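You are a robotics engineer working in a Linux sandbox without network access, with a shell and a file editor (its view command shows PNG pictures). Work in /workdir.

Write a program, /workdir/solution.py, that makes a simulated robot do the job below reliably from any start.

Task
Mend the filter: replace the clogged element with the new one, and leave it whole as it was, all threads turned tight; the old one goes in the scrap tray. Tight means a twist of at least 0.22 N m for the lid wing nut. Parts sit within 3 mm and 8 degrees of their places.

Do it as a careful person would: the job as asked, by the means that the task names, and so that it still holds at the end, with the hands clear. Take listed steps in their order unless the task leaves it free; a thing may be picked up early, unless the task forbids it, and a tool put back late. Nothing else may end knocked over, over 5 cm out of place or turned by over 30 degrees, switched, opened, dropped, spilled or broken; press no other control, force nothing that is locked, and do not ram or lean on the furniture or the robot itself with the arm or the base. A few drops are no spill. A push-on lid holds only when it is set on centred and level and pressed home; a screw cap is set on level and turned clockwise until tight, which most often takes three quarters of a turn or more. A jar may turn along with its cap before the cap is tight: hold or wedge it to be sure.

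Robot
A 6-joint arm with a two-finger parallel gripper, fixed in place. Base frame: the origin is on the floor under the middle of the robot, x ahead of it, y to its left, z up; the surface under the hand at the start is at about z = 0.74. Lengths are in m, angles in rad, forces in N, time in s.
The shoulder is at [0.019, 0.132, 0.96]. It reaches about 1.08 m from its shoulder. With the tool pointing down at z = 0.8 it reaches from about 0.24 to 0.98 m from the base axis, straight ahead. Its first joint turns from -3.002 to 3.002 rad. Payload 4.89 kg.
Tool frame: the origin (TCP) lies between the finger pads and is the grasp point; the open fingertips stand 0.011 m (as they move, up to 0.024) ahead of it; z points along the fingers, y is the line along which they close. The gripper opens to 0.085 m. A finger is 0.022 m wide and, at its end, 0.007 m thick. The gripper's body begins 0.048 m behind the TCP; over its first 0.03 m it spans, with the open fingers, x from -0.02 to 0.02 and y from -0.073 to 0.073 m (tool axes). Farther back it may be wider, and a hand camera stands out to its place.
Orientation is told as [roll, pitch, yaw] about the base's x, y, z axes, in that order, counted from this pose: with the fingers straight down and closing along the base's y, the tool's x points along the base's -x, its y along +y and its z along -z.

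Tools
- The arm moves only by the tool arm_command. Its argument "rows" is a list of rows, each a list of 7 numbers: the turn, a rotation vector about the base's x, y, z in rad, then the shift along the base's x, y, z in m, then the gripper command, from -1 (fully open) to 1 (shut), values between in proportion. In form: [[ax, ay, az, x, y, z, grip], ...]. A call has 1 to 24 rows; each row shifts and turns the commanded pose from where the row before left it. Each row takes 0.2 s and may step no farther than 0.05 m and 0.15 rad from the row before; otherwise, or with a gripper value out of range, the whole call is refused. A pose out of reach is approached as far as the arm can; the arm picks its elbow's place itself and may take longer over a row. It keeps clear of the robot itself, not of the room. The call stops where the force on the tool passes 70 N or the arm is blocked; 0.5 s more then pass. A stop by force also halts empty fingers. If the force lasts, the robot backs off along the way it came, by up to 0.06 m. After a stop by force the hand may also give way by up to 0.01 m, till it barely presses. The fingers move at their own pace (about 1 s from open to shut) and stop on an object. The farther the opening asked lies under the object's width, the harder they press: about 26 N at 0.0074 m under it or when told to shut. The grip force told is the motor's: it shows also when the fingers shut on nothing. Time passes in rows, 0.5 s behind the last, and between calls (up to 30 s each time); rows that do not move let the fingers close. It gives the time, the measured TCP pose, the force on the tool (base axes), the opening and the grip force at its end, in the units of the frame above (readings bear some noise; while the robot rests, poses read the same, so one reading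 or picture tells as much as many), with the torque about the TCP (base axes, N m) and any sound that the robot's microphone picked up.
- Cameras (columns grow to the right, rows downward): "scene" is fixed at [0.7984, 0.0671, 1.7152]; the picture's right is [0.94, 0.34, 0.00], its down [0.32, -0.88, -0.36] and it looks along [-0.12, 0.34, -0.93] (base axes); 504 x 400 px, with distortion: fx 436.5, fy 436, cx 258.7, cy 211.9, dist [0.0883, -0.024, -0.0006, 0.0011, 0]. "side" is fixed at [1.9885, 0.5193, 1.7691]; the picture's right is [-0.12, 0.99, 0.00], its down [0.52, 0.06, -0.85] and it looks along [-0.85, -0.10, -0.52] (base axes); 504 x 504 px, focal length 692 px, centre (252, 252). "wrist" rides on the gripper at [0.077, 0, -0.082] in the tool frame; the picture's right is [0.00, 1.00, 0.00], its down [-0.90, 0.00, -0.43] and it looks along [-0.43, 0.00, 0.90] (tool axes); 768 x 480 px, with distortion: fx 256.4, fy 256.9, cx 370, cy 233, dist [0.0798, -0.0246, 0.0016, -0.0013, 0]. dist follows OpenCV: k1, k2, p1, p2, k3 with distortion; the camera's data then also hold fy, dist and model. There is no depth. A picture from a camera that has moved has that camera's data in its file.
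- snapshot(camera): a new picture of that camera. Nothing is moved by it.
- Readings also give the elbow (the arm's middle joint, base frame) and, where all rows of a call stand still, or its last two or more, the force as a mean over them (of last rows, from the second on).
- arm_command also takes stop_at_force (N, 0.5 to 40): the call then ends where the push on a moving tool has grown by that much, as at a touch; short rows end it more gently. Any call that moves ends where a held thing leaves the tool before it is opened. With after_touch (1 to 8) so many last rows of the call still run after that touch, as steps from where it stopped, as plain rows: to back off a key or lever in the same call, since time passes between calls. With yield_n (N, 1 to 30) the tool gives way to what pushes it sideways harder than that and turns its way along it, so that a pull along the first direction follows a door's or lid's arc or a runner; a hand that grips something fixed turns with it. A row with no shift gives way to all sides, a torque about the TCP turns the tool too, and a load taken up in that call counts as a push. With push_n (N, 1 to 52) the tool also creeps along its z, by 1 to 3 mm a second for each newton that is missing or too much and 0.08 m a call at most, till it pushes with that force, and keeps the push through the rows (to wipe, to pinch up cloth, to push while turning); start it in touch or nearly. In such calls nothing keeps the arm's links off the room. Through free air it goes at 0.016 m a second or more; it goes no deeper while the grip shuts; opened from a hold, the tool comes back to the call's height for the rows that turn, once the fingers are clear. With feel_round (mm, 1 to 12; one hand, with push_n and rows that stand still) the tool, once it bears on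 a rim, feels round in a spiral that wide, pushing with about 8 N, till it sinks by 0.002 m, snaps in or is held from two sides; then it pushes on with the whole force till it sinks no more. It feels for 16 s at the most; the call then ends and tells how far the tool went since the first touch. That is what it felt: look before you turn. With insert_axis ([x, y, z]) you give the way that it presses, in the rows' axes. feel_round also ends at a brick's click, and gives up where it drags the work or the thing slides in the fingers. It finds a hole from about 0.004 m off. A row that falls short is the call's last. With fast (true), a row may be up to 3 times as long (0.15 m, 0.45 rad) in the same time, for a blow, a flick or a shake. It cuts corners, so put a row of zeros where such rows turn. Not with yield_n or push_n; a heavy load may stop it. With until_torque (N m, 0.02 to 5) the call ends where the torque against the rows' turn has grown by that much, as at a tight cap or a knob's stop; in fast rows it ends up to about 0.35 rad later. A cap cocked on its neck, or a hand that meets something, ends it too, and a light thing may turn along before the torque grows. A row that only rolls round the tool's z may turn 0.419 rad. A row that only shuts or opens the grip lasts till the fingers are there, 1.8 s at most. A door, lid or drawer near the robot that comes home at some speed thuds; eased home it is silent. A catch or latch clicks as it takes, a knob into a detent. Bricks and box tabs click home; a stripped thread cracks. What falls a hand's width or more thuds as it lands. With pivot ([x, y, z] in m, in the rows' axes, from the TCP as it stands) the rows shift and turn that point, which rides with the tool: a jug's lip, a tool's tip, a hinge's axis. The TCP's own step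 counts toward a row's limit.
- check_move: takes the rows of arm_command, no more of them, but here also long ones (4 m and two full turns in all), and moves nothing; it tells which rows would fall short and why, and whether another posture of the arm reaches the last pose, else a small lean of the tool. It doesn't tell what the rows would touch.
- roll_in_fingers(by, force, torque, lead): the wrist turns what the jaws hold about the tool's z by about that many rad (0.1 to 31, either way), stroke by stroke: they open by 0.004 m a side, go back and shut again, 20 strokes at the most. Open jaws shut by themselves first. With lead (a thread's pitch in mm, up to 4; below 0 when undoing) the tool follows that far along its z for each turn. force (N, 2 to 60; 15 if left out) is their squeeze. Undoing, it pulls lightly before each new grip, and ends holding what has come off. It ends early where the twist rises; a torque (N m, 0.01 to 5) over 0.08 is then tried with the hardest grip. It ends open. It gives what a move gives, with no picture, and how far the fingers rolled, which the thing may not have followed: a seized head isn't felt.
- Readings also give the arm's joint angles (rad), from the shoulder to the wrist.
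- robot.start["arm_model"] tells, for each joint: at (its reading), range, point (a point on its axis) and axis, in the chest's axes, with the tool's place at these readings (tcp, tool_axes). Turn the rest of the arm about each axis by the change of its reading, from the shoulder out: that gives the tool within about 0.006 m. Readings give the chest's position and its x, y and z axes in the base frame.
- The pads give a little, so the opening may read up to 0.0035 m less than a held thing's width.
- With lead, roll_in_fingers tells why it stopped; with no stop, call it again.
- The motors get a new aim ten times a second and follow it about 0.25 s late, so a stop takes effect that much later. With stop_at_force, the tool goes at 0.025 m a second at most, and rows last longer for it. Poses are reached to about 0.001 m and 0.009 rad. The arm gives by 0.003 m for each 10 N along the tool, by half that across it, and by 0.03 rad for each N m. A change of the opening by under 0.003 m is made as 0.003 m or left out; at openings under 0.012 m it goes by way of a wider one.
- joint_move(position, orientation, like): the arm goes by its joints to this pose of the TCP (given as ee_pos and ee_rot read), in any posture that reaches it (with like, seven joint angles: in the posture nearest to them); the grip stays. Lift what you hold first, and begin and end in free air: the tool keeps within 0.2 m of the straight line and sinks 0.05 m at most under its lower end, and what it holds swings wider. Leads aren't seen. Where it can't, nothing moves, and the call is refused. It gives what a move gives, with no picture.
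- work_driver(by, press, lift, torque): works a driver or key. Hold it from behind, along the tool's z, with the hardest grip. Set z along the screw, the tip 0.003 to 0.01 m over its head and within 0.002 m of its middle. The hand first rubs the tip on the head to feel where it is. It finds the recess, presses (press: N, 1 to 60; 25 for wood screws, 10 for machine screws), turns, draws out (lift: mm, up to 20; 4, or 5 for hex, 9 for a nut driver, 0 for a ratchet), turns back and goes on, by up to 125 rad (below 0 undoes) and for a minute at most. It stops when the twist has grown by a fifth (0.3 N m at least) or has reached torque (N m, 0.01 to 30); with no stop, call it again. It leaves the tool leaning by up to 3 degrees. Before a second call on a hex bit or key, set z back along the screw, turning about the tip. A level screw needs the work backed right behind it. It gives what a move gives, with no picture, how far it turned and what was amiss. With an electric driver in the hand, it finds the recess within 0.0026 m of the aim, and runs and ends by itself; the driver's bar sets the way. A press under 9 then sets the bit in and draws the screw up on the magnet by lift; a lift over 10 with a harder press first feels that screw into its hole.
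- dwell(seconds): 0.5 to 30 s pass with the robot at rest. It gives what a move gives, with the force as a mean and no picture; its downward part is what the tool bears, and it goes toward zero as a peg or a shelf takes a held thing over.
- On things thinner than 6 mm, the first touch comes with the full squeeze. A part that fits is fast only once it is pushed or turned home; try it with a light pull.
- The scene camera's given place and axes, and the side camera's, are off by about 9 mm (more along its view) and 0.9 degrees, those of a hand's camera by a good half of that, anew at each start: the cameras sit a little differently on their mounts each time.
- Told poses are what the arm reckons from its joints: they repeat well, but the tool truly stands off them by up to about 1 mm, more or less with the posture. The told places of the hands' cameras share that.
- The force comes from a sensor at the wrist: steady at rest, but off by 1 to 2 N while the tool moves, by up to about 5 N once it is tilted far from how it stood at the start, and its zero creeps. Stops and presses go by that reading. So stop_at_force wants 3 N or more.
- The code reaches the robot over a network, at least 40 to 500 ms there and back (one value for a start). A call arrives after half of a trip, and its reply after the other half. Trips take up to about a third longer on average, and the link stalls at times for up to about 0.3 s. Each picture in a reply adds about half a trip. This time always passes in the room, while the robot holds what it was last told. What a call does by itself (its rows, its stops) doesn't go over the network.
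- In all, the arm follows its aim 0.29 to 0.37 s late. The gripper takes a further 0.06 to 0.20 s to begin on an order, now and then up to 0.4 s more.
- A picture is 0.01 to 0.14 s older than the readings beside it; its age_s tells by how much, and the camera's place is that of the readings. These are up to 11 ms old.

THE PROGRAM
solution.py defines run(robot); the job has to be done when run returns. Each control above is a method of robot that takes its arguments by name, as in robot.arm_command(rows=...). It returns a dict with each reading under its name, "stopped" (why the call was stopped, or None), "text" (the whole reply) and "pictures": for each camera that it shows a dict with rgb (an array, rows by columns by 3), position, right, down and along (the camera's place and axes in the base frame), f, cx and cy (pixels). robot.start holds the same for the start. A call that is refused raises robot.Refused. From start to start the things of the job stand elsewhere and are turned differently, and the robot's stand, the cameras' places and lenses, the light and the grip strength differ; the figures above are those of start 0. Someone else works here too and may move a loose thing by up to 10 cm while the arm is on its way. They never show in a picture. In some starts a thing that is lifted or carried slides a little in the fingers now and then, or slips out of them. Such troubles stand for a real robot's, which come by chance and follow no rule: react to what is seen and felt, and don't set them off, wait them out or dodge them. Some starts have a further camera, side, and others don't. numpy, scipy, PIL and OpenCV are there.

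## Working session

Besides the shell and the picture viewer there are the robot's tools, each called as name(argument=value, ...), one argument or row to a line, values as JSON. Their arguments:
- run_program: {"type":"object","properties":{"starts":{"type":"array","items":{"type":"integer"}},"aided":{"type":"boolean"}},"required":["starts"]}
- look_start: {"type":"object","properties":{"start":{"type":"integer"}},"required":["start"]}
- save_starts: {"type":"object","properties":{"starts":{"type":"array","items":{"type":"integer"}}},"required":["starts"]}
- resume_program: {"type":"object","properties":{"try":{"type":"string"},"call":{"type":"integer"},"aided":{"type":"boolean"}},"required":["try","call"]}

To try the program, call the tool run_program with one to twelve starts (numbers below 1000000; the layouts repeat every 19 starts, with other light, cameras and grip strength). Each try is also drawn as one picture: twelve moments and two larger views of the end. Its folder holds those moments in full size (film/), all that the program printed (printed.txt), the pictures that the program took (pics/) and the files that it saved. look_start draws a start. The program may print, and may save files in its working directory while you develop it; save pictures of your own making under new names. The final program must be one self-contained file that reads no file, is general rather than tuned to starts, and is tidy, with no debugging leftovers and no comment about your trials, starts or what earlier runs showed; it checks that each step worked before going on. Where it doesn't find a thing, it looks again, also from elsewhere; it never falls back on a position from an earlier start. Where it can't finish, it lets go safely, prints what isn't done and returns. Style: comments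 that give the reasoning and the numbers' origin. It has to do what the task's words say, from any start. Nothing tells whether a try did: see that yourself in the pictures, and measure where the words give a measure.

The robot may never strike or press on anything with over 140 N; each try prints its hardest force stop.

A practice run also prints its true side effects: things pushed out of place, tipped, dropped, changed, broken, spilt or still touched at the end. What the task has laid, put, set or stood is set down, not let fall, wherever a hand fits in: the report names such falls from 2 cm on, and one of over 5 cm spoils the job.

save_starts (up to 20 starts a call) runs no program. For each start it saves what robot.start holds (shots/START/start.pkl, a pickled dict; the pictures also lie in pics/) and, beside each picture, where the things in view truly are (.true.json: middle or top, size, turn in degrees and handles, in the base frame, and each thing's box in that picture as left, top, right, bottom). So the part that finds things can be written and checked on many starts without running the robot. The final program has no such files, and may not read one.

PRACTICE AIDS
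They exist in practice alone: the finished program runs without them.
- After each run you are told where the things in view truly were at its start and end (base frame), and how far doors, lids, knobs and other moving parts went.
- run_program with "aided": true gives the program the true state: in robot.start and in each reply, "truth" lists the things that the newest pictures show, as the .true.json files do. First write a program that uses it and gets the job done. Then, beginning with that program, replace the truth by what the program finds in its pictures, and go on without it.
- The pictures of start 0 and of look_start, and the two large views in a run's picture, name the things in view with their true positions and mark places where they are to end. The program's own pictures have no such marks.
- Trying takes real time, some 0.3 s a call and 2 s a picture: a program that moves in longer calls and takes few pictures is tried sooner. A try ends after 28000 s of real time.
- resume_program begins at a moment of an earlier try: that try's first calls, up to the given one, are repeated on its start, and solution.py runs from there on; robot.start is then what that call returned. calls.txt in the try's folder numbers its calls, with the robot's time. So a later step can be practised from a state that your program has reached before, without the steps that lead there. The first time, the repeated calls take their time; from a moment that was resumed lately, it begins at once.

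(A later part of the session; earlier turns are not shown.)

```bash
cd /workdir && cat build.sh && wc -l src/*.py && ls dev && cat dev/tail.py dev/check.py
```

```text
#!/bin/bash
# build.sh [extra dev files...]
cd /workdir; cat src/*.py "$@" > solution.py; python -m pyflakes solution.py 2>/dev/null | head; python -c "import ast;ast.parse(open('solution.py').read())"; wc -l solution.py
  160 src/a_geometry.py
   60 src/b_shapes.py
  101 src/c_views.py
   69 src/d_fit.py
  104 src/e_paint.py
  200 src/f_search.py
  186 src/g_arm.py
  121 src/h_scene.py
  419 src/i_handler.py
  306 src/j_job.py
 1726 total
ba.py
cal_011_start1.pkl
cal_012_start2.pkl
cal_012_start3.pkl
cal_012_start4.pkl
cal_012_start5.pkl
cal_013_start1.pkl
cal_013_start13.pkl
cal_013_start14.pkl
cal_013_start15.pkl
cal_013_start16.pkl
cal_013_start17.pkl
cal_013_start18.pkl
cal_013_start4.pkl
cal_013_start6.pkl
cal_013_start7.pkl
cal_013_start8.pkl
cal_013_start9.pkl
check.py
data.py
exp_tight.py
exp_tight2.py
mod.py
new.py
o0.txt
o1.txt
resid.py
sub.py
sum.sh
t1.py
t10.py
t11.py
t12.py
t13.py
t2.py
t20.py
t21.py
t22.py
t23.py
t24.py
t25.py
t26.py
t3.py
t30.py
t31.py
t32.py
t33.py
t34.py
t4.py
t40.py
t41.py
t42.py
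t43.py
t44.py
t45.py
t46.py
t5.py
t6.py
t7.py
t8.py
t9.py
tail.py
topple.py


# ============================================================================= development logging
import functools, pickle, time, traceback
np.set_printoptions(precision=1, suppress=True, linewidth=250)
class DEV:
    log = None; n = 0; depth = 0; truth = []; job = None; t = 0; meta = []; last = {}
def say(*a):
    print('%3d %4.0f' % (DEV.n, DEV.t), ' ' * DEV.depth, *a, file=DEV.log, flush=True)
TRUE_NAMES = {'housing': 'filter housing', 'lid': 'filter lid', 'wing nut': 'lid wing nut', 'spring': 'filter spring', 'scrap tray': 'scrap tray', 'new element': 'new element', 'clogged element': 'clogged element'}
def versus(part, T=None):
    T = part.T if T is None else T
    m = part.kind.middle(T)
    L = [t for t in DEV.truth if t['name'] == TRUE_NAMES[part.kind.name]]
    if not L: return ''
    t = min(L, key=lambda t: length(t['centre'] - m)); c = np.array(t['centre'])
    if part.kind.name == 'housing': c = c - carry(pose(turn=np.radians(t['yaw']) * Z), [0, .0028, 0])
    return 'err %s yaw %.1f tilt %s' % ((m - c) * 1000, np.degrees(wrap(heading(T[:3, 0]) - np.radians(t['yaw']), PI)) if part.kind.period else 0, t['tilt'])
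class Spy:
    def __init__(s, robot):
        s.r = robot; s.Refused = robot.Refused; s.start = robot.start; DEV.truth = robot.start.get('truth') or []
    def arm_command(s, **k):
        r = s.r.arm_command(**k); DEV.n += 1; DEV.t = r['time']; DEV.last = r
        rows = np.array(k['rows']); opt = {a: b for a, b in k.items() if a != 'rows'}
        extra = [x[:150] for x in r['text'].split('\n') if x.split(':')[0] not in ('time','ee_pos','ee_rot','contact_force','moment','width','grasp_force','joint angles','elbow','chest position','chest axes',"joints allow a turn about the tool's z of",'mean force') and 'as much as' not in x]
        say('  .', len(rows), 'd', rows[:, 3:6].sum(0) * 1000, 'r %.2f' % rows[:, 2].sum(), opt or '', '->', np.array(r['ee_pos']) * 1000, 'w %.1f' % (r['width'] * 1000), 'F', np.array(r['contact_force']), 'Mz %.2f q6 %.2f' % (r['moment'][2], r['joint angles'][6]), *extra)
        return r
    def snapshot(s, **k):
        r = s.r.snapshot(**k); DEV.n += 1; DEV.truth = r.get('truth') or []
        l = DEV.last or s.start
        DEV.meta.append(dict(n=DEV.n, cam=k['camera'], truth=DEV.truth, stack=[f.name for f in traceback.extract_stack()], held=DEV.job.held and (DEV.job.held.kind.name, DEV.job.held.local.copy()), **{a: l[a] for a in ('ee_pos', 'ee_rot', 'width')}))
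        return r
def traced(cls, name):
    f = getattr(cls, name)
    @functools.wraps(f)
    def g(self, *a, **k):
        say('>', name, *[x.kind.name for x in a if isinstance(x, Part)]); DEV.depth += 1; t = time.process_time()
        try: r = f(self, *a, **k)
        except (Setback, Unfinished) as e:
            if not hasattr(e, 'told'): e.told = 1; say('!!', type(e).__name__, e)
            raise
        finally: DEV.depth -= 1
        if name == 'choose_grip' and r[1]: say('= cost %.2f' % r[0], 'opening %.0f' % (r[1].opening * 1000), 'working', r[1].working, 'cpu %.1f' % (time.process_time() - t))
        if name == 'choose_spot': say('= spot', carry(inverse(self.housing.T), r[:3, 3]) * 1000, 'cpu %.1f' % (time.process_time() - t))
        if name in ('take', 'let_go', 'survey', 'find'): 
            pickle.dump({k: v for k, v in vars(self).items() if k != 'arm'} | {'mount': self.arm.mount}, open('/dev/null', 'wb')) if 0 else None
        return r
    setattr(cls, name, g)
for _n in 'find reach pick fetch park set_down insert let_go choose_spot'.split(): traced(Handler, _n)
for _n in 'survey unscrew screw_on tighten take_off scrap fit fit_lid recover withdraw leave'.split(): traced(Job, _n)
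_fit = fit_edges
def fit_edges(shape, T, views, others, slack, axes=np.eye(3), reach=6):
    r = _fit(shape, T, views, others, slack, axes, reach); DEV.fit = r; return r
_colour = Scene.colour
def colour(self, part, T, view):
    DEV.colour = _colour(self, part, T, view); 
    if traceback.extract_stack()[-2].name == 'reach': say('colour at grip %.2f' % DEV.colour)
    return DEV.colour
Scene.colour = colour
_measure = Scene.measure
def measure(self, part, views, spins=None):
    r = _measure(self, part, views, spins)
    if traceback.extract_stack()[-2].name == "sightings": say("sighting", part.kind.name, "seated" if part.on else "loose", r[0][:3, 3] * 1000, "%.2f" % r[1], versus(part, r[0]))
    return r
Scene.measure = measure
_track = Scene.track
def track(self, part, views, spins=None):
    b = part.T; DEV.colour = 0; r = _track(self, part, views, spins)
    say('track' if r else 'TRACK FAILED', part.kind.name, len(views), 'pic', len(DEV.meta), 's %.2f c %.2f' % (DEV.fit[1], DEV.colour), 'moved', (DEV.fit[0] - b)[:3, 3] * 1000, '%.1f' % np.degrees(turn_between(b, DEV.fit[0])[2]), versus(part)); return r
Scene.track = track
_cands = Scene.candidates
def candidates(self, part, views, places):
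    t = time.process_time(); r = _cands(self, part, views, places)
    say('candidates', part.kind.name, [(T[:3, 3] * 1000, upright(T), versus(part, T)) for T in r[:3]], 'cpu %.1f' % (time.process_time() - t)); return r
Scene.candidates = candidates
_look = Handler.look
def look(self):
    b = self.held and self.held.T; v = _look(self)
    if self.held:
        T, s = DEV.fit; R = self.arm.T[:3, :3]; k = self.held.kind
        say('inhand', k.name, 'pic', len(DEV.meta), 's %.2f' % s, (k.middle(T) - k.middle(b)) @ R * 1000, np.degrees(turn_between(b, T) @ R), 'working' if self.grip.working else 'NOT WORKING', versus(self.held))
    return v
Handler.look = look
_grip = Handler.choose_grip
def choose_grip(self, part, grips, wrist=None):
    t = time.process_time(); r = _grip(self, part, grips, wrist)
    if part in self.scene.parts: say('grip', *(('working' if r.working else 'raising' if r.raising else 'exact' if r.exact else 'ROUGH', 'width %.0f opening %.0f' % (r.width * 1000, r.opening * 1000), 'lean %.0f' % np.degrees(length(lean_and_yaw(part.T @ r.tool)[0]))) if r else ('NONE',)), 'cpu %.1f' % (time.process_time() - t))
    return r
Handler.choose_grip = choose_grip
def state_of(job):
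    names = dict(housing=job.housing, lid=job.lid, spring=job.spring, old=job.old, new=job.new, tray=job.tray, nut0=job.nuts[0], nut1=job.nuts[1])
    return dict(n=DEV.n, z=job.scene.z, mount=job.arm.mount, leaflet=[tuple(s) for s in job.scene.leaflet], parts={k: (p.T, p.on is job.housing) for k, p in names.items()}, opening=job.arm.opening)
_attempt = Job.attempt
def attempt(self, step):
    r = _attempt(self, step); DEV.states.append(state_of(self)); say('STEP DONE', len(DEV.states))
    if len(DEV.states) == 1: pickle.dump(({k: (v.astype(np.float32) if k != 'z' else v) for k, v in vars(self.bench).items()}, DEV.start['arm_model'], {k: DEV.start[k] for k in ('chest position', 'chest axes')}), open('bench.pkl', 'wb'))
    return r
Job.attempt = attempt
_init = Job.__init__
def init(self, robot): _init(self, robot); DEV.job = self
Job.__init__ = init
_run = run
def run(robot):
    DEV.log = open('log.txt', 'w'); DEV.n = DEV.depth = 0; DEV.meta = []; DEV.states = []; DEV.start = robot.start; DEV.last = {}
    try: _run(Spy(robot))
    except Exception:
        say(traceback.format_exc()); print(traceback.format_exc()[-600:])
    finally: pickle.dump((DEV.meta, DEV.states), open('meta.pkl', 'wb'))


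# ============================================================================= development: breakaway test, injected drops
INJECT = 0.12
CHECK = False
def breakaway(job):
    for nut in job.nuts:
        job.reach(nut, wrist=1.0); job.squeeze(nut); L = []
        for _ in range(17):
            job.arm.roll(0.04); L.append(job.arm.twist)
        say('BREAKAWAY %.2f' % -min(L), np.round(np.array(L) * 100))
        job.arm.grip(job.grip.opening); job.arm.go(backed(job.arm.T, 0.07), GUARDED)
_steps = Job.steps
Job.steps = lambda self: _steps(self) + [('check', lambda: breakaway(self))] * (CHECK and bool(DEV.start.get('truth')))
_cmd = Spy.arm_command
def arm_command(s, **k):
    job = DEV.job
    if not hasattr(s, 'rng'): s.rng = np.random.default_rng(int(np.asarray(s.start['pictures']['wrist']['rgb']).sum())); s.drops = 0
    rows = np.array(k['rows'])
    if INJECT and job.held and job.arm.held_width and len(k) == 1 and len(rows) > 2 and abs(rows[:, 3:6]).sum() > 0.02 and s.drops < 4 and s.rng.random() < INJECT:
        n = s.rng.integers(1, len(rows)); s.drops += 1
        rows = np.vstack([rows[:n + 1], np.zeros((5, 7))]); rows[:, 6] = 1
        rows[max(n - 2, 0):n + 1, 6] = max(1 - 2 * (job.arm.width + 0.012) / 0.085, -1)
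        say('INJECTED DROP', job.held.kind.name); k = dict(rows=rows[:24].tolist())
        r = _cmd(s, **k); r['stopped'] = 'left the tool'; return r
    return _cmd(s, **k)
Spy.arm_command = arm_command
```

```bash
cd /workdir && cat src/a_geometry.py src/b_shapes.py src/c_views.py
```

```text
import itertools
from typing import NamedTuple

import cv2
import numpy as np
from scipy import ndimage
from scipy.optimize import least_squares
from scipy.spatial.transform import Rotation

PI = np.pi
MM = 0.001
X, Y, Z = np.eye(3)


# ----------------------------------------------------------------------------- geometry

def pose(at=(0, 0, 0), turn=(0, 0, 0)):
    """A 4x4 pose from a position and a rotation vector."""
    T = np.eye(4)
    T[:3, :3], T[:3, 3] = Rotation.from_rotvec(turn).as_matrix(), at
    return T


def carry(T, points):
    return np.asarray(points) @ T[:3, :3].T + T[:3, 3]


def inverse(T):
    return np.linalg.inv(T)


def shifted(T, by):
    return pose(by) @ T


def turned(T, turn, about=None):
    """T turned by a rotation vector of the base frame about a point (its own origin if none)."""
    about = T[:3, 3] if about is None else np.asarray(about)
    return pose(about, turn) @ pose(-about) @ T


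def turn_between(A, B):
    return Rotation.from_matrix(B[:3, :3] @ A[:3, :3].T).as_rotvec()


def heading(v):
    return np.arctan2(v[1], v[0])


def wrap(angle, period=2 * PI):
    return (angle + period / 2) % period - period / 2


def length(v):
    return np.linalg.norm(v, axis=-1)


def unit(v):
    return v / (length(v)[..., None] + 1e-12)


class Solid(NamedTuple):
    """A box, or a cylinder about its own z. Everything in the room is built of these."""
    frame: np.ndarray
    half: np.ndarray
    round: bool
    paint: str
    sharp: bool     # whether its edges are true enough to be measured in pictures


def box(x, y, z, paint='', sharp=True, turn=(0, 0, 0)):
    """A box from its (low, high) ranges in mm."""
    low, high = np.array([x, y, z], float).T * MM
    return Solid(pose((low + high) / 2, turn), abs(high - low) / 2, False, paint, sharp)


def cylinder(radius, z, paint='', sharp=True, x=0, y=0):
    """An upright cylinder from its radius and its (low, high) range in mm."""
    return box((x - radius, x + radius), (y - radius, y + radius), z, paint, sharp)._replace(round=True)


def placed(T, solids):
    return [s._replace(frame=T @ s.frame) for s in solids]


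def lowest(solids):
    """The height of the solids' lowest point."""
    def drop(s):
        up = abs(s.frame[2, :3])
        return length(up[:2]) * s.half[0] + up[2] * s.half[2] if s.round else up @ s.half

    return min(s.frame[2, 3] - drop(s) for s in solids)


def cast(solids, origin, rays):
    """For each unit ray from origin: how far it runs to the first solid, and which one (-1: none)."""
    depth, index = np.full(len(rays), np.inf), np.full(len(rays), -1)
    for i, s in enumerate(solids):
        middle = s.frame[:3, 3] - origin
        gap = middle @ middle - s.half @ s.half
        some = np.flatnonzero(rays @ middle >= np.sqrt(gap)) if gap > 0 else np.arange(len(rays))
        o, d = -middle @ s.frame[:3, :3], rays[some] @ s.frame[:3, :3] + 1e-12
        a, b = (-s.half - o) / d, (s.half - o) / d
        near, far = np.minimum(a, b).max(1), np.maximum(a, b).min(1)
        if s.round:
            a, b = d[:, 0] ** 2 + d[:, 1] ** 2, d[:, :2] @ o[:2]
            root = np.sqrt(np.maximum(b * b - a * (o[:2] @ o[:2] - s.half[0] ** 2), 0))
            near, far = np.maximum(near, (-b - root) / a), np.minimum(far, (root - b) / a)
        hit = (near < far) & (near > 0) & (near < depth[some])
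        depth[some[hit]], index[some[hit]] = near[hit], i
    return depth, index


def distance(solids, points):
    """Each point's distance from the nearest solid, below 0 inside it."""
    best = np.full(np.shape(points)[:-1], 1.0)
    for s in solids:
        q = (points - s.frame[:3, 3]) @ s.frame[:3, :3]
        if s.round:
            q = np.stack([np.hypot(q[..., 0], q[..., 1]), q[..., 2]], -1)
        q = abs(q) - s.half[-q.shape[-1]:]
        best = np.minimum(best, length(np.maximum(q, 0)) + np.minimum(q.max(-1), 0))
    return best


def edges(solid, step, eye=None):
    """Points along a solid's edges and their tangents; with eye, a cylinder's two outlines too."""
    def along(half):
        n = max(1, round(2 * half / step))
        return ((np.arange(n) + 0.5) / n * 2 - 1)[:, None] * half

    h, points, tangents = solid.half, [], []
    if solid.round:
        a = along(PI * h[0]) / h[0]
        for side in (1, -1) if h[2] > 0.3 * MM else (1,):
            points.append(h[0] * (np.cos(a) * X + np.sin(a) * Y) + side * h[2] * Z)
            tangents.append(np.cos(a) * Y - np.sin(a) * X)
        o = np.zeros(3) if eye is None else carry(inverse(solid.frame), eye)
        if length(o[:2]) > h[0] and h[2] > step:
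            for a in heading(o) + np.array([1, -1]) * np.arccos(h[0] / length(o[:2])):
                points.append(h[0] * (np.cos(a) * X + np.sin(a) * Y) + along(h[2]) * Z)
                tangents.append(np.broadcast_to(Z, points[-1].shape))
    else:
        for (u, v, w), i, j in itertools.product([(X, Y, Z), (Y, Z, X), (Z, X, Y)], (1, -1), (1, -1)):
            points.append(along(h @ u) * u + h * (i * v + j * w))
            tangents.append(np.broadcast_to(u, points[-1].shape))
    return carry(solid.frame, np.vstack(points)), np.vstack(tangents) @ solid.frame[:3, :3].T


def skin(solids, step):
    """Points all over the solids' surfaces, at most step apart, for reckoning clearance."""
    points = []
    for s in solids:
        grid = [np.linspace(-1, 1, int(np.ceil(2 * h / step)) + 1) for h in s.half]
        q = np.array(list(itertools.product(*grid)))
        q = q[abs(q).max(1) == 1]
        if s.round:
            q[:, :2] = unit(q[:, :2]) * abs(q[:, :2]).max(1, keepdims=True)
        points.append(carry(s.frame, q * s.half))
    return np.vstack(points)


# ----------------------------------------------------------------------------- shapes

BOTH = (1, -1)
HOUSING = [
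    box((-65.3, 65.3), (-45.5, 45.5), (0.5, 8), 'green'),                       # plate
    cylinder(33, (8, 100), 'green'),                                            # bowl
    cylinder(27.3, (100, 100.1), 'any'),                                        # its mouth
    box((-12, 12), (-53, 53), (28, 52), 'any', False),                          # ports
    *[box((32 * i, 69 * i), (-10.9, 10.9), (91, 99), 'green') for i in BOTH],   # ears
    *[cylinder(4, (100, 150.3), 'any', x=58 * i) for i in BOTH]]                # studs
LID = [
    cylinder(34, (1.2, 33), 'green'),
    cylinder(30.5, (33, 38.1), 'green', False),
    cylinder(31, (38.1, 38.3), 'green'),
    cylinder(20, (38, 43), 'green', False),
    cylinder(13, (46, 56), 'any'),                                              # breather cap
    *[cylinder(10.9, (2, 35.5), 'green', x=58 * i) for i in BOTH],              # bosses
    *[cylinder(5.3, (36, 36.1), 'any', x=58 * i) for i in BOTH],                # their holes
    *[box((33 * i, 49 * i), (-4, 4), (2, 32), 'green') for i in BOTH]]          # webs
NUT = [
    cylinder(8, (0, 10.2), 'steel'),
    cylinder(4.5, (10.2, 10.3), 'any'),
    *[box((4.2 * i, 19.2 * i), (-1.8, 1.8), (5.8, 15), 'steel', False, -0.86 * i * Y) for i in BOTH],   # wings
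    *[box((13.3 * i, 19.7 * i), (-1.8, 1.8), (12.5, 20.8), 'steel') for i in BOTH]]                     # their tips
SPRING = [cylinder(10.4, (0, 12.7), 'steel'), cylinder(8.4, (12.7, 12.8), 'any')]


def element(pleats, caps):
    return [cylinder(24.6, (94.5, 108), caps), cylinder(6.3, (108, 111.6), caps),
            cylinder(24.2, (3.5, 94.5), pleats), cylinder(24.4, (0, 3.5), caps)]


TRAY = [box((-75, 75), (-65, 65), (0, 4), 'red', False),
        *[box((72 * i, 75 * i), (-65, 65), (0, 35), 'red') for i in BOTH],
        *[box((-75, 75), (62 * i, 65 * i), (0, 35), 'red') for i in BOTH]]


def tip_reach(width):
    return np.interp(width, (0, 0.02, 0.05, 0.07, 0.085), (0.024, 0.0235, 0.020, 0.016, 0.011))


def fingers(width):
    """The fingers at an opening, in the tool's frame."""
    w, tip = width / 2 / MM, tip_reach(width) / MM
    return [s for i in BOTH for s in (box((-11, 11), (w * i, (w + 7) * i), (tip - 38, tip)),
                                      box((-8, 8), ((w + 7) * i, (w + 14) * i), (tip - 38, tip - 6)))]


def knuckles(width):
    """The links behind the fingers, and the gripper's body."""
    w, tip = width / 2 / MM, tip_reach(width) / MM
    links = [s for i in BOTH for s in (box((-14, 14), ((w + 2) * i, (w + 26) * i), (tip - 55, tip - 36)),
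                                       box((-20, 20), (min(w, 12) * i, (w * 0.4 + 56) * i), (-90, tip - 55)))]
    return links + [box((-22, 22), (-40, 40), (-80, -48)), cylinder(40, (-150, -72))]


WRIST = [box((38, 100), (-30, 30), (-118, -76)), box((-55, -38), (-20, 20), (-150, -95))]   # camera, cable box
BENCH_HEIGHT = 0.74


# ----------------------------------------------------------------------------- pictures

class View:
    """One picture with its camera. mount is the camera's offset from where it is told to be."""

    def __init__(self, picture, mount=None, hand=()):
        self.rgb = np.asarray(picture['rgb'])[..., :3]
        self.size = np.array(self.rgb.shape[1::-1])
        axes = np.array([picture[k] for k in ('right', 'down', 'along')]).T
        self.told = pose(picture['position'], Rotation.from_matrix(axes).as_rotvec())
        self.mount = np.eye(4) if mount is None else mount
        self.hand = list(hand)
        self.focal = np.array([picture['f'], picture.get('fy', picture['f'])])
        # The told centre counts from the picture's corner, array indices from the first pixel's middle.
        self.centre = np.array([picture['cx'], picture['cy']]) - 0.5
        self.dist = np.array(picture.get('dist', np.zeros(5)), float)

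    @property
    def frame(self):
        return self.told @ self.mount

    @property
    def eye(self):
        return self.frame[:3, 3]

    def project(self, points):
        """Pixel positions; points behind or far beside the camera land well outside the picture."""
        q = carry(inverse(self.frame), points)
        x, y = np.moveaxis(q[..., :2] / np.maximum(q[..., 2:], 1e-6), -1, 0)
        k1, k2, p1, p2, k3 = self.dist
        r2 = np.minimum(x * x + y * y, 3.2)     # the lens polynomial folds back beyond the corners
        radial = 1 + r2 * (k1 + r2 * (k2 + r2 * k3))
        bent = np.stack([x * radial + 2 * p1 * x * y + p2 * (r2 + 2 * x * x),
                         y * radial + 2 * p2 * x * y + p1 * (r2 + 2 * y * y)], -1)
        uv = np.clip(bent * self.focal + self.centre, -5000, 5000)
        return np.where((q[..., 2:] > 0.01) & (x * x + y * y < 9)[..., None], uv, -5000)

    def bearings(self, uv):
        """Unit rays through pixels, in the camera's own axes."""
        bent = ((uv - self.centre) / self.focal).reshape(-1, 1, 2)
        flat = cv2.undistortPoints(bent, np.eye(3), self.dist).reshape(-1, 2)
        return unit(np.c_[flat, np.ones(len(flat))])

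    def rays(self, uv):
        return self.bearings(uv) @ self.frame[:3, :3].T

    def inside(self, uv, margin=0):
        return ((uv >= margin) & (uv <= self.size - 1 - margin)).all(-1)

    def sees(self, points, solids=(), margin=0):
        """Which points are in the picture and hidden neither by the hand nor by the solids."""
        reach = points - self.eye
        depth, _ = cast(self.hand + list(solids), self.eye, unit(reach))
        return self.inside(self.project(points), margin) & (depth > length(reach) - 1.0 * MM)


def sample(image, uv):
    """The image's values at an array of pixel positions, rows by columns by 2."""
    return cv2.remap(image, uv.astype(np.float32), None, cv2.INTER_LINEAR, borderMode=cv2.BORDER_REPLICATE)


def calibrate(views):
    """Finds the wrist camera's true place on the hand, and a cloud of points on the things in view.

    The told place is off by some 5 mm and half a degree, and the nuts need better than 1 mm. The
    arm's poses are exact, so the true place is the one with which the two rays to each feature
    seen in two pictures meet.
    """
    sift = cv2.SIFT_create(contrastThreshold=0.015, enable_precise_upscale=True)
    features = []
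    for view in views:
        keys, codes = sift.detectAndCompute(cv2.cvtColor(view.rgb, cv2.COLOR_RGB2GRAY), None)
        small = [i for i, k in enumerate(keys) if k.size < 12]      # large blobs have no exact middle
        features.append((view.bearings(np.array([keys[i].pt for i in small])), codes[small]))
    pairs = [(i, j, features[i][0][a.queryIdx], features[j][0][a.trainIdx])
             for i, j in itertools.combinations(range(len(views)), 2)
             for a, b in cv2.BFMatcher().knnMatch(features[i][1], features[j][1], k=2)
             if a.distance < 0.75 * b.distance]
    i, j, first, second = map(np.array, zip(*pairs))
    told = np.array([view.told for view in views])

    def meet(x):
        frames = told @ pose(x[:3], x[3:])
        a, b = (np.einsum('nij,nj->ni', frames[k, :3, :3], d) for k, d in ((i, first), (j, second)))
        base, normal = frames[j, :3, 3] - frames[i, :3, 3], np.cross(a, b)
        sine = length(normal) + 1e-9
        s, t = ((np.cross(base, d) * normal).sum(1) / sine ** 2 for d in (b, a))
        miss = (base * normal).sum(1) / sine / (np.hypot(s, t) + 1e-9) * views[0].focal[0]
        sound = (np.minimum(s, t) > 0.05) & (s < 2) & (sine > 0.05)
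        return miss, frames[i, :3, 3] + a * s[:, None], sound, sine

    # Features on the fingers stay at the same pixel; they and plain mismatches are left out.
    x = np.zeros(6)
    miss, _, sound, _ = meet(x)
    keep = sound & (abs(miss) < 12) & (length(first - second) > 0.02)
    for scale in (3, 1, 0.4):
        x = least_squares(lambda x: meet(x)[0][keep], x, loss='cauchy', f_scale=scale, x_scale=0.01).x
    miss, points, _, sine = meet(x)
    return pose(x[:3], x[3:]), points[keep & (abs(miss) < 0.5) & (sine > 0.15)]
```

```bash
cd /workdir && cat src/d_fit.py src/e_paint.py src/f_search.py
```

```text
def contrast_image(view):
    """Brightness and two colour differences, scaled so that exposure doesn't matter."""
    rgb = cv2.GaussianBlur(view.rgb.astype(np.float32), (0, 0), 0.6)
    mix = np.array([[0.3, 0.5, 0.2], [1, -1, 0], [0.4, 0.4, -0.8]], np.float32)
    return rgb @ mix.T / np.float32(np.median(rgb) + 20)


def edge_profiles(view, solids, others, reach):
    """For the solids' visible edge points: how strong an edge the picture has at each offset across.

    Gives the points, each one's change of offset (px) for a metre's motion, the offsets and strengths.
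    """
    scale = length(solids[0].frame[:3, 3] - view.eye) / view.focal[0]
    found = [edges(s, 3 * scale, view.eye) for s in solids if s.sharp]
    points, tangents = (np.vstack(x) for x in zip(*found))
    seen = view.sees(points, list(solids) + list(others), margin=3)
    points, tangents = points[seen], tangents[seen]
    offsets = np.arange(-reach, reach + 0.1, 0.5)
    if not len(points):
        return points, points, offsets, np.zeros((0, len(offsets)))
    uv = view.project(points)
    motion = np.stack([(view.project(points + 1e-4 * axis) - uv) / 1e-4 for axis in (X, Y, Z)], -1)
    along = unit(np.einsum('nij,nj->ni', motion, tangents))
    across = along[:, ::-1] * (1, -1)
    if not hasattr(view, 'contrast'):
        view.contrast = contrast_image(view)
    line = uv[:, None] + across[:, None] * np.arange(-reach - 0.5, reach + 0.6, 0.5)[:, None]
    values = sum(sample(view.contrast, line + k * along[:, None]) for k in (-1.2, 0, 1.2)) / 3
    return points, np.einsum('ni,nij->nj', across, motion), offsets, length(values[:, 2:] - values[:, :-2])


def fit_edges(shape, T, views, others, slack, axes=np.eye(3), reach=6):
    """Moves a shape from the pose T till its edges lie on those in the pictures.

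    slack is how far it may be off: three shifts (m) and three turns (rad), along the given axes.
    Gives the pose and the share of its visible edges that the pictures bear out.
    """
    slack, origin, total = np.array(slack, float), T[:3, 3], np.zeros(6)
    for spreads in ((reach / 2, reach / 3), (reach / 4, 1.2), (1.0, 0.7)):
        rows, peaks, places = [], [], []
        for view in views:
            points, push, offsets, strength = edge_profiles(view, placed(T, shape), others, reach)
            rows.append(np.c_[push @ axes, np.cross(points - origin, push) @ axes])
            # Each ridge of a profile is a candidate, placed by a parabola through its three samples.
            left, middle, right = strength[:, :-2], strength[:, 1:-1], strength[:, 2:]
            ridge = (middle > left) & (middle >= right)
            peaks.append(ridge * middle ** 2 / (middle ** 2 + EDGE_STEP ** 2))
            places.append(offsets[1:-1] + ridge * 0.25 * (right - left) / (abs(2 * middle - left - right) + 1e-9))
        J, peaks, places = np.vstack(rows), np.vstack(peaks), np.vstack(places)
        if len(J) < 10:
            return T, 0.0
        step = np.zeros(6)
        for spread in np.repeat(spreads, 4):
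            weight = peaks * np.exp(-0.5 * ((places - (J @ step)[:, None]) / spread) ** 2)
            support = weight.max(1)
            weight /= weight.sum(1, keepdims=True) + 0.3
            # Neighbouring points share their errors, so about eight count as one.
            trust = weight.sum(1) / (8 * spread ** 2)
            pull = (weight * places).sum(1) / (8 * spread ** 2)
            step = np.linalg.solve(J.T * trust @ J + np.diag(slack ** -2), J.T @ pull - total / slack ** 2)
        total += step
        T = shifted(turned(T, axes @ step[3:], origin), axes @ step[:3])
        origin = origin + axes @ step[:3]
    return T, float(support.mean())


EDGE_STEP = 0.06


def ramp(x, low, high):
    return np.clip((x - low) / (high - low), 0, 1)


def paint_maps(view):
    """How much each pixel looks like each paint, from 0 to 1.

    Colours are log ratios counted from the brown of bench and floor, which takes out the light's
    colour and strength. From there green lies at a = -0.4, red at a = +0.55, yellow at b = -0.75,
    bare steel at a = -0.17, b = +0.17, and the clogged pleats at a quarter of the brightness.
    """
    if not hasattr(view, 'paints'):
        r, g, b = np.moveaxis(np.log(cv2.GaussianBlur(view.rgb.astype(np.float32), (0, 0), 0.8) + 6), -1, 0)
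        a, b, light = r - g, b - g, (r + g + b) / 3
        brown = (abs(a - 0.2) < 0.15) & (abs(b + 0.25) < 0.2) & (light > np.median(light) - 0.5)
        a, b, light = (x - np.median(x[brown] if brown.any() else x) for x in (a, b, light))
        green = ramp(-a, 0.15, 0.28) * ramp(-a - b, 0.12, 0.25)
        view.paints = {
            'green': green,
            'red': ramp(a + b, 0.25, 0.45) * ramp(light, -1.5, -1.1),
            'yellow': ramp(-b, 0.25, 0.45) * (1 - green),
            'steel': ramp(b - a, 0.10, 0.25) * ramp(b, 0.04, 0.12) * (1 - green),
            'dark': ramp(-light, 0.7, 1.05) * (1 - green),
            'glare': ramp(view.rgb.min(-1).astype(np.float32), 225, 245)}
    return view.paints


def plane_grid(centre, radius, cell, z):
    steps = np.arange(-radius, radius + cell / 2, cell)
    x, y = np.meshgrid(centre[0] + steps, centre[1] + steps)
    return np.stack([x, y, np.full_like(x, z)], -1)


def seen_cells(view, grid, solids=()):
    return view.sees(grid.reshape(-1, 3), solids, margin=4).reshape(grid.shape[:2])


class Bench:
    """A map of the bench top: how far each place is from the edge, and from things or glare.

    The floor beside the bench has the same colour, so colour only tells where nothing stands. That
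    a cell is on the bench at all is told by its grain looking the same from several places.
    """
    CELL, RADIUS = 2.5 * MM, 0.5

    def __init__(self, views, centre, z):
        self.z, self.grid = z, plane_grid(centre, self.RADIUS, self.CELL, z)
        grains, plain, glare = [], False, 0
        for view in views:
            uv, seen = view.project(self.grid), seen_cells(view, self.grid)
            brown = seen & (sample(sum(paint_maps(view).values()), uv) < 0.5)
            light = sample(np.log(cv2.GaussianBlur(view.rgb.mean(-1, dtype=np.float32), (0, 0), 0.7) + 6), uv)
            grain = ndimage.gaussian_filter(light, 0.6) - ndimage.gaussian_filter(light, 1.5)
            # Only the sign counts, so that one strong edge can't outvote the grain.
            grains.append(np.sign(grain) * ndimage.binary_erosion(brown, iterations=2))
            plain, glare = plain | brown, glare + seen * sample(paint_maps(view)['glare'], uv)
        power = sum(g * g for g in grains)
        alike, most = (ndimage.gaussian_filter(x ** 2 - power, 6) for x in (sum(grains), sum(map(abs, grains))))
        alike /= most + 2
        patches, _ = ndimage.label(ndimage.binary_opening(plain & (alike > 0.13), iterations=5))
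        largest = patches == np.bincount(patches[patches > 0], minlength=2).argmax()
        top = np.zeros(plain.shape, np.uint8)
        if largest.any():
            cv2.fillConvexPoly(top, cv2.convexHull(np.argwhere(largest)[:, ::-1].astype(np.int32)), 1)
        # The smoothing lets the bench seem up to 15 mm larger than it is.
        self.inland = ndimage.distance_transform_edt(np.pad(top, 1))[1:-1, 1:-1] * self.CELL - 15 * MM
        taken = ndimage.binary_opening(~plain | (alike < 0.06) | (glare > 0.3 * len(views)))
        self.room = ndimage.distance_transform_edt(~taken) * self.CELL

    def at(self, layer, points):
        cells = (np.asarray(points)[..., 1::-1] - self.grid[0, 0, 1::-1]) / self.CELL
        return ndimage.map_coordinates(layer, cells.reshape(-1, 2).T, order=1).reshape(cells.shape[:-1])


def find_leaflet(cloud, centre, z):
    """The leaflet, which leans on its stand behind the filter, as solids; none if there isn't one.

    Its print gives most of the cloud's points above the bench, all in one steep plane. The sheet is
    A3 (420 by 297 mm); where its ends weren't seen, it is taken to reach as far as it could.
    """
    points = cloud[(cloud[:, 2] > z + 0.02) & (length(cloud - centre) < 0.65)]
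    on = np.zeros(len(points), bool)
    for trio in np.random.default_rng(0).integers(max(len(points), 1), size=(400 * (len(points) > 30), 3)):
        a, b, c = points[trio]
        normal = unit(np.cross(b - a, c - a))
        near = abs((points - a) @ normal) < 3 * MM
        if 0.1 < abs(normal[2]) < 0.8 and near.sum() > on.sum():
            on = near
    if on.sum() < 30:
        return []
    middle = points[on].mean(0)
    normal = np.linalg.svd(points[on] - middle, full_matrices=False)[2][2]
    normal *= np.sign(normal[2])
    right = unit(np.cross(Z, normal))
    up = np.cross(normal, right)
    sheet = pose(middle - up * (middle[2] - z) / up[2])
    sheet[:3, :3] = np.c_[right, up, normal]
    low, high = np.percentile((points[on] - middle) @ right, (1, 99)) / MM
    span = (min(low - 15, high - 410), max(high + 15, low + 410))
    foot = pose(sheet[:3, 3], heading(right) * Z)
    return (placed(sheet, [box(span, (0, 300), (-12, 0), sharp=False)])
            + placed(foot, [box(span, (0, 195), (0, 20), sharp=False), box(span, (120, 195), (0, 220), sharp=False)]))


# ----------------------------------------------------------------------------- finding things

class Hold(NamedTuple):
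    """A way to take a part, in the part's frame; lengths in mm.

    The hand may pitch about the line on which it closes, since that leaves the pads flat on the part.
    15 and 30 degrees reach far or hemmed-in parts. 62 degrees suit a lying one: the hand leans 28
    degrees to take it, which its camera just allows, and 62 degrees the other way to stand it up.
    Where there is no room for that lean, 90 degrees take a lying part from straight above.
    """
    width: float
    at: tuple                   # the point between the pads
    depth: float                # how far the fingertips reach past that point
    turn: tuple = (0, 0, 0)     # of the hand, from pointing down the part's axis and closing along its y
    pitches: tuple = (0, 15, -15, 30, -30, 62, -62, 90, -90)


class Kind(NamedTuple):
    """A kind of part. Its origin is the middle of its underside, z its axis."""
    name: str
    shape: list
    height: float
    radius: float       # half its greatest width
    period: float       # it looks the same after this turn about its axis; 0 if it is round
    lying: float = 0    # its tilt about its x when it has fallen over
    rock: float = 0     # from this tilt it rocks back onto its foot
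    draw: float = 0     # how far it has to be lifted to be out of its seat
    play: float = 0     # how far it can be off its seat's middle
    keyed: bool = False     # whether its seat fixes its turn
    holds: tuple = ()       # the first is the one it is fitted with

    @property
    def foot(self):
        """The radius on which it stands."""
        return self.holds[0].width / 2 * MM

    def middle(self, T):
        return carry(T, Z * self.height / 2)

    def levelled(self, T, like):
        """The pose T, but with the height and tilt of the pose like."""
        middle = self.middle(like)
        return shifted(turned(like, Z * turn_between(like, T)[2], middle), (self.middle(T) - middle) * (1, 1, 0))

    def spins(self):
        """Turns from which to begin a fit, since one that begins 4 mm off at the rim may stick."""
        return np.array([0, 1, -1]) * 4.5 * MM / self.radius if self.period else [0]

    def rests(self):
        """Its poses at rest, in a frame on the support under its middle."""
        poses = [pose(turn=a * Z) for a in np.arange(0, self.period or 0.1, PI / 12)]
        if self.lying:
            lying = pose(turn=self.lying * X) @ pose(-self.height / 2 * Z)
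            lying[2, 3] -= lowest(placed(lying, self.shape))
            poses += [pose(turn=a * Z) @ lying for a in np.arange(0, 2 * PI, PI / 12)]
        return poses


def pixel_grid(low, high, stride):
    return np.stack(np.meshgrid(*(np.arange(a, b, stride) for a, b in zip(low, high))), -1).astype(float)


def clue_maps(view, shape, others):
    """The picture's maps of a shape's paints, less what the hand and known things account for."""
    paints = {s.paint for s in shape} - {'any'}
    known = view.hand + list(others)
    uv = pixel_grid((0.5, 0.5), view.size, 2)
    _, index = cast(known, view.eye, view.rays(uv.reshape(-1, 2)))
    alike = np.array([s.paint in paints | {'any', ''} for s in known] + [False])[index].reshape(uv.shape[:2])
    free = ~cv2.resize(ndimage.binary_dilation(alike).astype(np.uint8), tuple(view.size)).astype(bool)
    return {paint: paint_maps(view)[paint] * free for paint in paints}, free


def match(view, clues, solids, play=0):
    """How well the solids' paints agree with the picture, at the best shift of up to play metres.

    The score is the mean of the right paint inside their outline, less that in a band around it.
    Gives the score and the pixel shift.
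    """
    corners = view.project(skin(solids, 1.0))
    extent = np.ptp(corners, axis=0).max()
    if extent > 900 or not view.inside(corners.mean(0)):
        return -1, np.zeros(2)
    stride = max(1.0, extent / 50)
    band = max(2, round(0.1 * extent / stride))
    low, high = corners.min(0) - band * stride, corners.max(0) + band * stride
    uv = pixel_grid(low, high, stride)
    index = cast(solids + view.hand, view.eye, view.rays(uv.reshape(-1, 2)))[1].reshape(uv.shape[:2])
    painted = np.array([s.paint for s in solids] + ['any'] * (len(view.hand) + 1))[index]
    around = ndimage.binary_dilation((index >= 0) & (index < len(solids)), iterations=band) & (index < 0)
    cells = int(play * view.focal[0] / length(solids[0].frame[:3, 3] - view.eye) / stride)
    wide = uv[0, 0] + stride * (pixel_grid((0, 0), np.add(uv.shape[1::-1], 2 * cells), 1) - cells)
    score = 0
    for paint, clue in clues.items():
        weights = (painted == paint) / ((painted != 'any').sum() + 1) - around / (around.sum() + 1)
        seen = sample(clue, wide) * view.inside(wide)
        score = score + cv2.matchTemplate(seen.astype(np.float32), weights.astype(np.float32), cv2.TM_CCORR)
    _, best, _, at = cv2.minMaxLoc(score)
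    return best, (np.array(at) - cells) * stride


RESTING = (10 * MM, 10 * MM, 0.3 * MM, 0.002, 0.002, 0.3)      # the slack of a part that stands on something
ALL_SPINS = np.arange(0, PI, PI / 12)


def blobs(views, clues, paint, size, centre, radius, z):
    """The middles of the clearest spots of a paint, about size in radius, on the level z."""
    cell = max(size / 6, 2 * MM)
    grid = plane_grid(centre, radius + size, cell, z)
    sums, counts = 0, 0.5
    for view, (maps, free) in zip(views, clues):
        uv = view.project(grid)
        seen = view.inside(uv) * sample(free.astype(np.float32), uv)
        sums, counts = sums + seen * sample(maps[paint], uv), counts + seen
    spot = np.subtract(*(ndimage.gaussian_filter(sums / counts, s * size / cell) for s in (0.4, 1.1)))
    peaks = (spot == ndimage.maximum_filter(spot, int(size / cell) | 1)) & (spot > 0.02)
    peaks &= length(grid[..., :2] - centre[:2]) < radius
    return grid[peaks][np.argsort(-spot[peaks])[:6]]


def search(kind, views, others, centre, radius, z):
    """Poses in which the pictures show a part resting at the height z near centre, the best first.

    Each comes with its colour score and the share of its edges that are borne out.
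    """
    size = max(kind.radius, kind.height / 2)
    clues = [clue_maps(view, kind.shape, others) for view in views]
    seeds = []
    for paint in sorted(clues[0][0]):
        level = max((s for s in kind.shape if s.paint == paint), key=lambda s: s.half.prod()).frame[2, 3]
        for seed in blobs(views, clues, paint, kind.radius, centre, radius, z + level):
            if all(length((seed - other)[:2]) > kind.radius for other, _ in seeds):
                seeds.append((seed, paint))
    guesses = []
    for seed, paint in seeds:
        # The picture that shows the spot most plainly proposes the pose.
        patch = plane_grid(seed, kind.radius / 2, kind.radius / 8, seed[2])
        plain = [(view.inside(view.project(patch)) * sample(maps[paint], view.project(patch))).mean()
                 * view.inside(view.project(seed), 40) / length(view.eye - seed) ** 0.5
                 for view, (maps, _) in zip(views, clues)]
        view, maps, tries = views[np.argmax(plain)], clues[np.argmax(plain)][0], []
        for rest in kind.rests():
            T = pose((*seed[:2], z)) @ rest
            score, shift = match(view, maps, placed(T, kind.shape), size)
            middle = kind.middle(T)
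            ray = view.rays(view.project(middle) + shift)[0]
            tries.append((score, shifted(T, view.eye + ray * (middle[2] - view.eye[2]) / ray[2] - middle)))
        tries.sort(key=lambda t: -t[0])
        guesses += [t for t in tries if upright(t[1])][:2] + [t for t in tries if not upright(t[1])][:2]

    def judge(T):
        good = [k for k, view in enumerate(views) if view.sees(kind.middle(T)[None], others, 10)[0]]
        scores = [match(views[k], clues[k][0], placed(T, kind.shape), size / 8)[0] for k in good]
        return sum(scores) / max(len(good), 1), [views[k] for k in good]

    found = []
    for T in sorted((T for score, T in guesses if score > 0.1), key=lambda T: -judge(T)[0])[:5]:
        if judge(T)[1]:
            # Glare can hide some of the paint and so put the guess off; a wider fit makes up for that.
            starts = T, fit_edges(kind.shape, T, judge(T)[1], others, RESTING, reach=14)[0]
            fitted, support = max((fit_edges(kind.shape, U, judge(T)[1], others, RESTING) for U in starts),
                                  key=lambda fit: fit[1])
            found.append((kind.levelled(fitted, T), judge(fitted)[0], support))
    return sorted(found, key=lambda f: -f[1] - f[2])


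def upright(T):
    return T[2, 2] > np.cos(0.3)


def stack(*layers):
    return [s for T, shape in layers for s in placed(T, shape)]


# Seats, in the housing's frame; the spring's is in the element's.
STUDS = [pose((58 * MM * i, 0, 136 * MM)) for i in BOTH]
LID_SEAT, ELEMENT_SEAT, SPRING_SEAT = pose(100 * MM * Z), pose(12 * MM * Z), pose(108 * MM * Z)
TRAY_FLOOR = pose(4 * MM * Z)

# The first holds keep the fingertips 1.5 mm or more above what the part stands on, or above the bowl's
# rim. A wing nut is held by its hub with the wings between the pads, or else by the wings' tips. Fallen
# over, it rests on those tips and the hub's edge; the lid rests on its cap and shoulder, and is then
# taken by the ends of a boss. The tilts to rock from are 12 degrees short of those at which they topple.
KINDS = dict(
    closed=Kind('filter', HOUSING + placed(LID_SEAT, LID), 158 * MM, 70 * MM, PI),
    housing=Kind('housing', HOUSING, 150 * MM, 70 * MM, PI),
    tray=Kind('scrap tray', TRAY, 35 * MM, 75 * MM, PI),
    lid=Kind('lid', LID, 58 * MM, 69 * MM, PI, draw=51 * MM, play=1 * MM, keyed=True,
             holds=(Hold(68, (0, 0, 22), 12.4),)),
    nut=Kind('wing nut', NUT, 21 * MM, 20 * MM, PI, lying=np.radians(119), rock=np.radians(28),
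             draw=15 * MM, play=0.05 * MM,
             holds=(Hold(16.5, (0, 0, 10), 8), Hold(39.5, (0, 0, 16), 7, PI / 2 * Z, (0, 15, -15, 30, -30)),
                    Hold(39.5, (0, 0, 8.5), 1.7, PI / 2 * Z, (90,)), Hold(39.5, (0, 0, 12), 4, PI / 2 * Z, (120, -120)))),
    spring=Kind('spring', SPRING, 13 * MM, 10.5 * MM, 0, lying=PI / 2, rock=np.radians(42), draw=4 * MM, play=2 * MM,
                holds=(Hold(21, (0, 0, 10), 8.3),)),
    old=Kind('clogged element', element('dark', 'any'), 112 * MM, 24.6 * MM, 0, lying=PI / 2, rock=np.radians(10),
             draw=88 * MM, play=2 * MM, holds=(Hold(49.3, (0, 0, 102), 10),)))
KINDS['new'] = KINDS['old']._replace(name='new element', shape=element('yellow', 'steel'))
```

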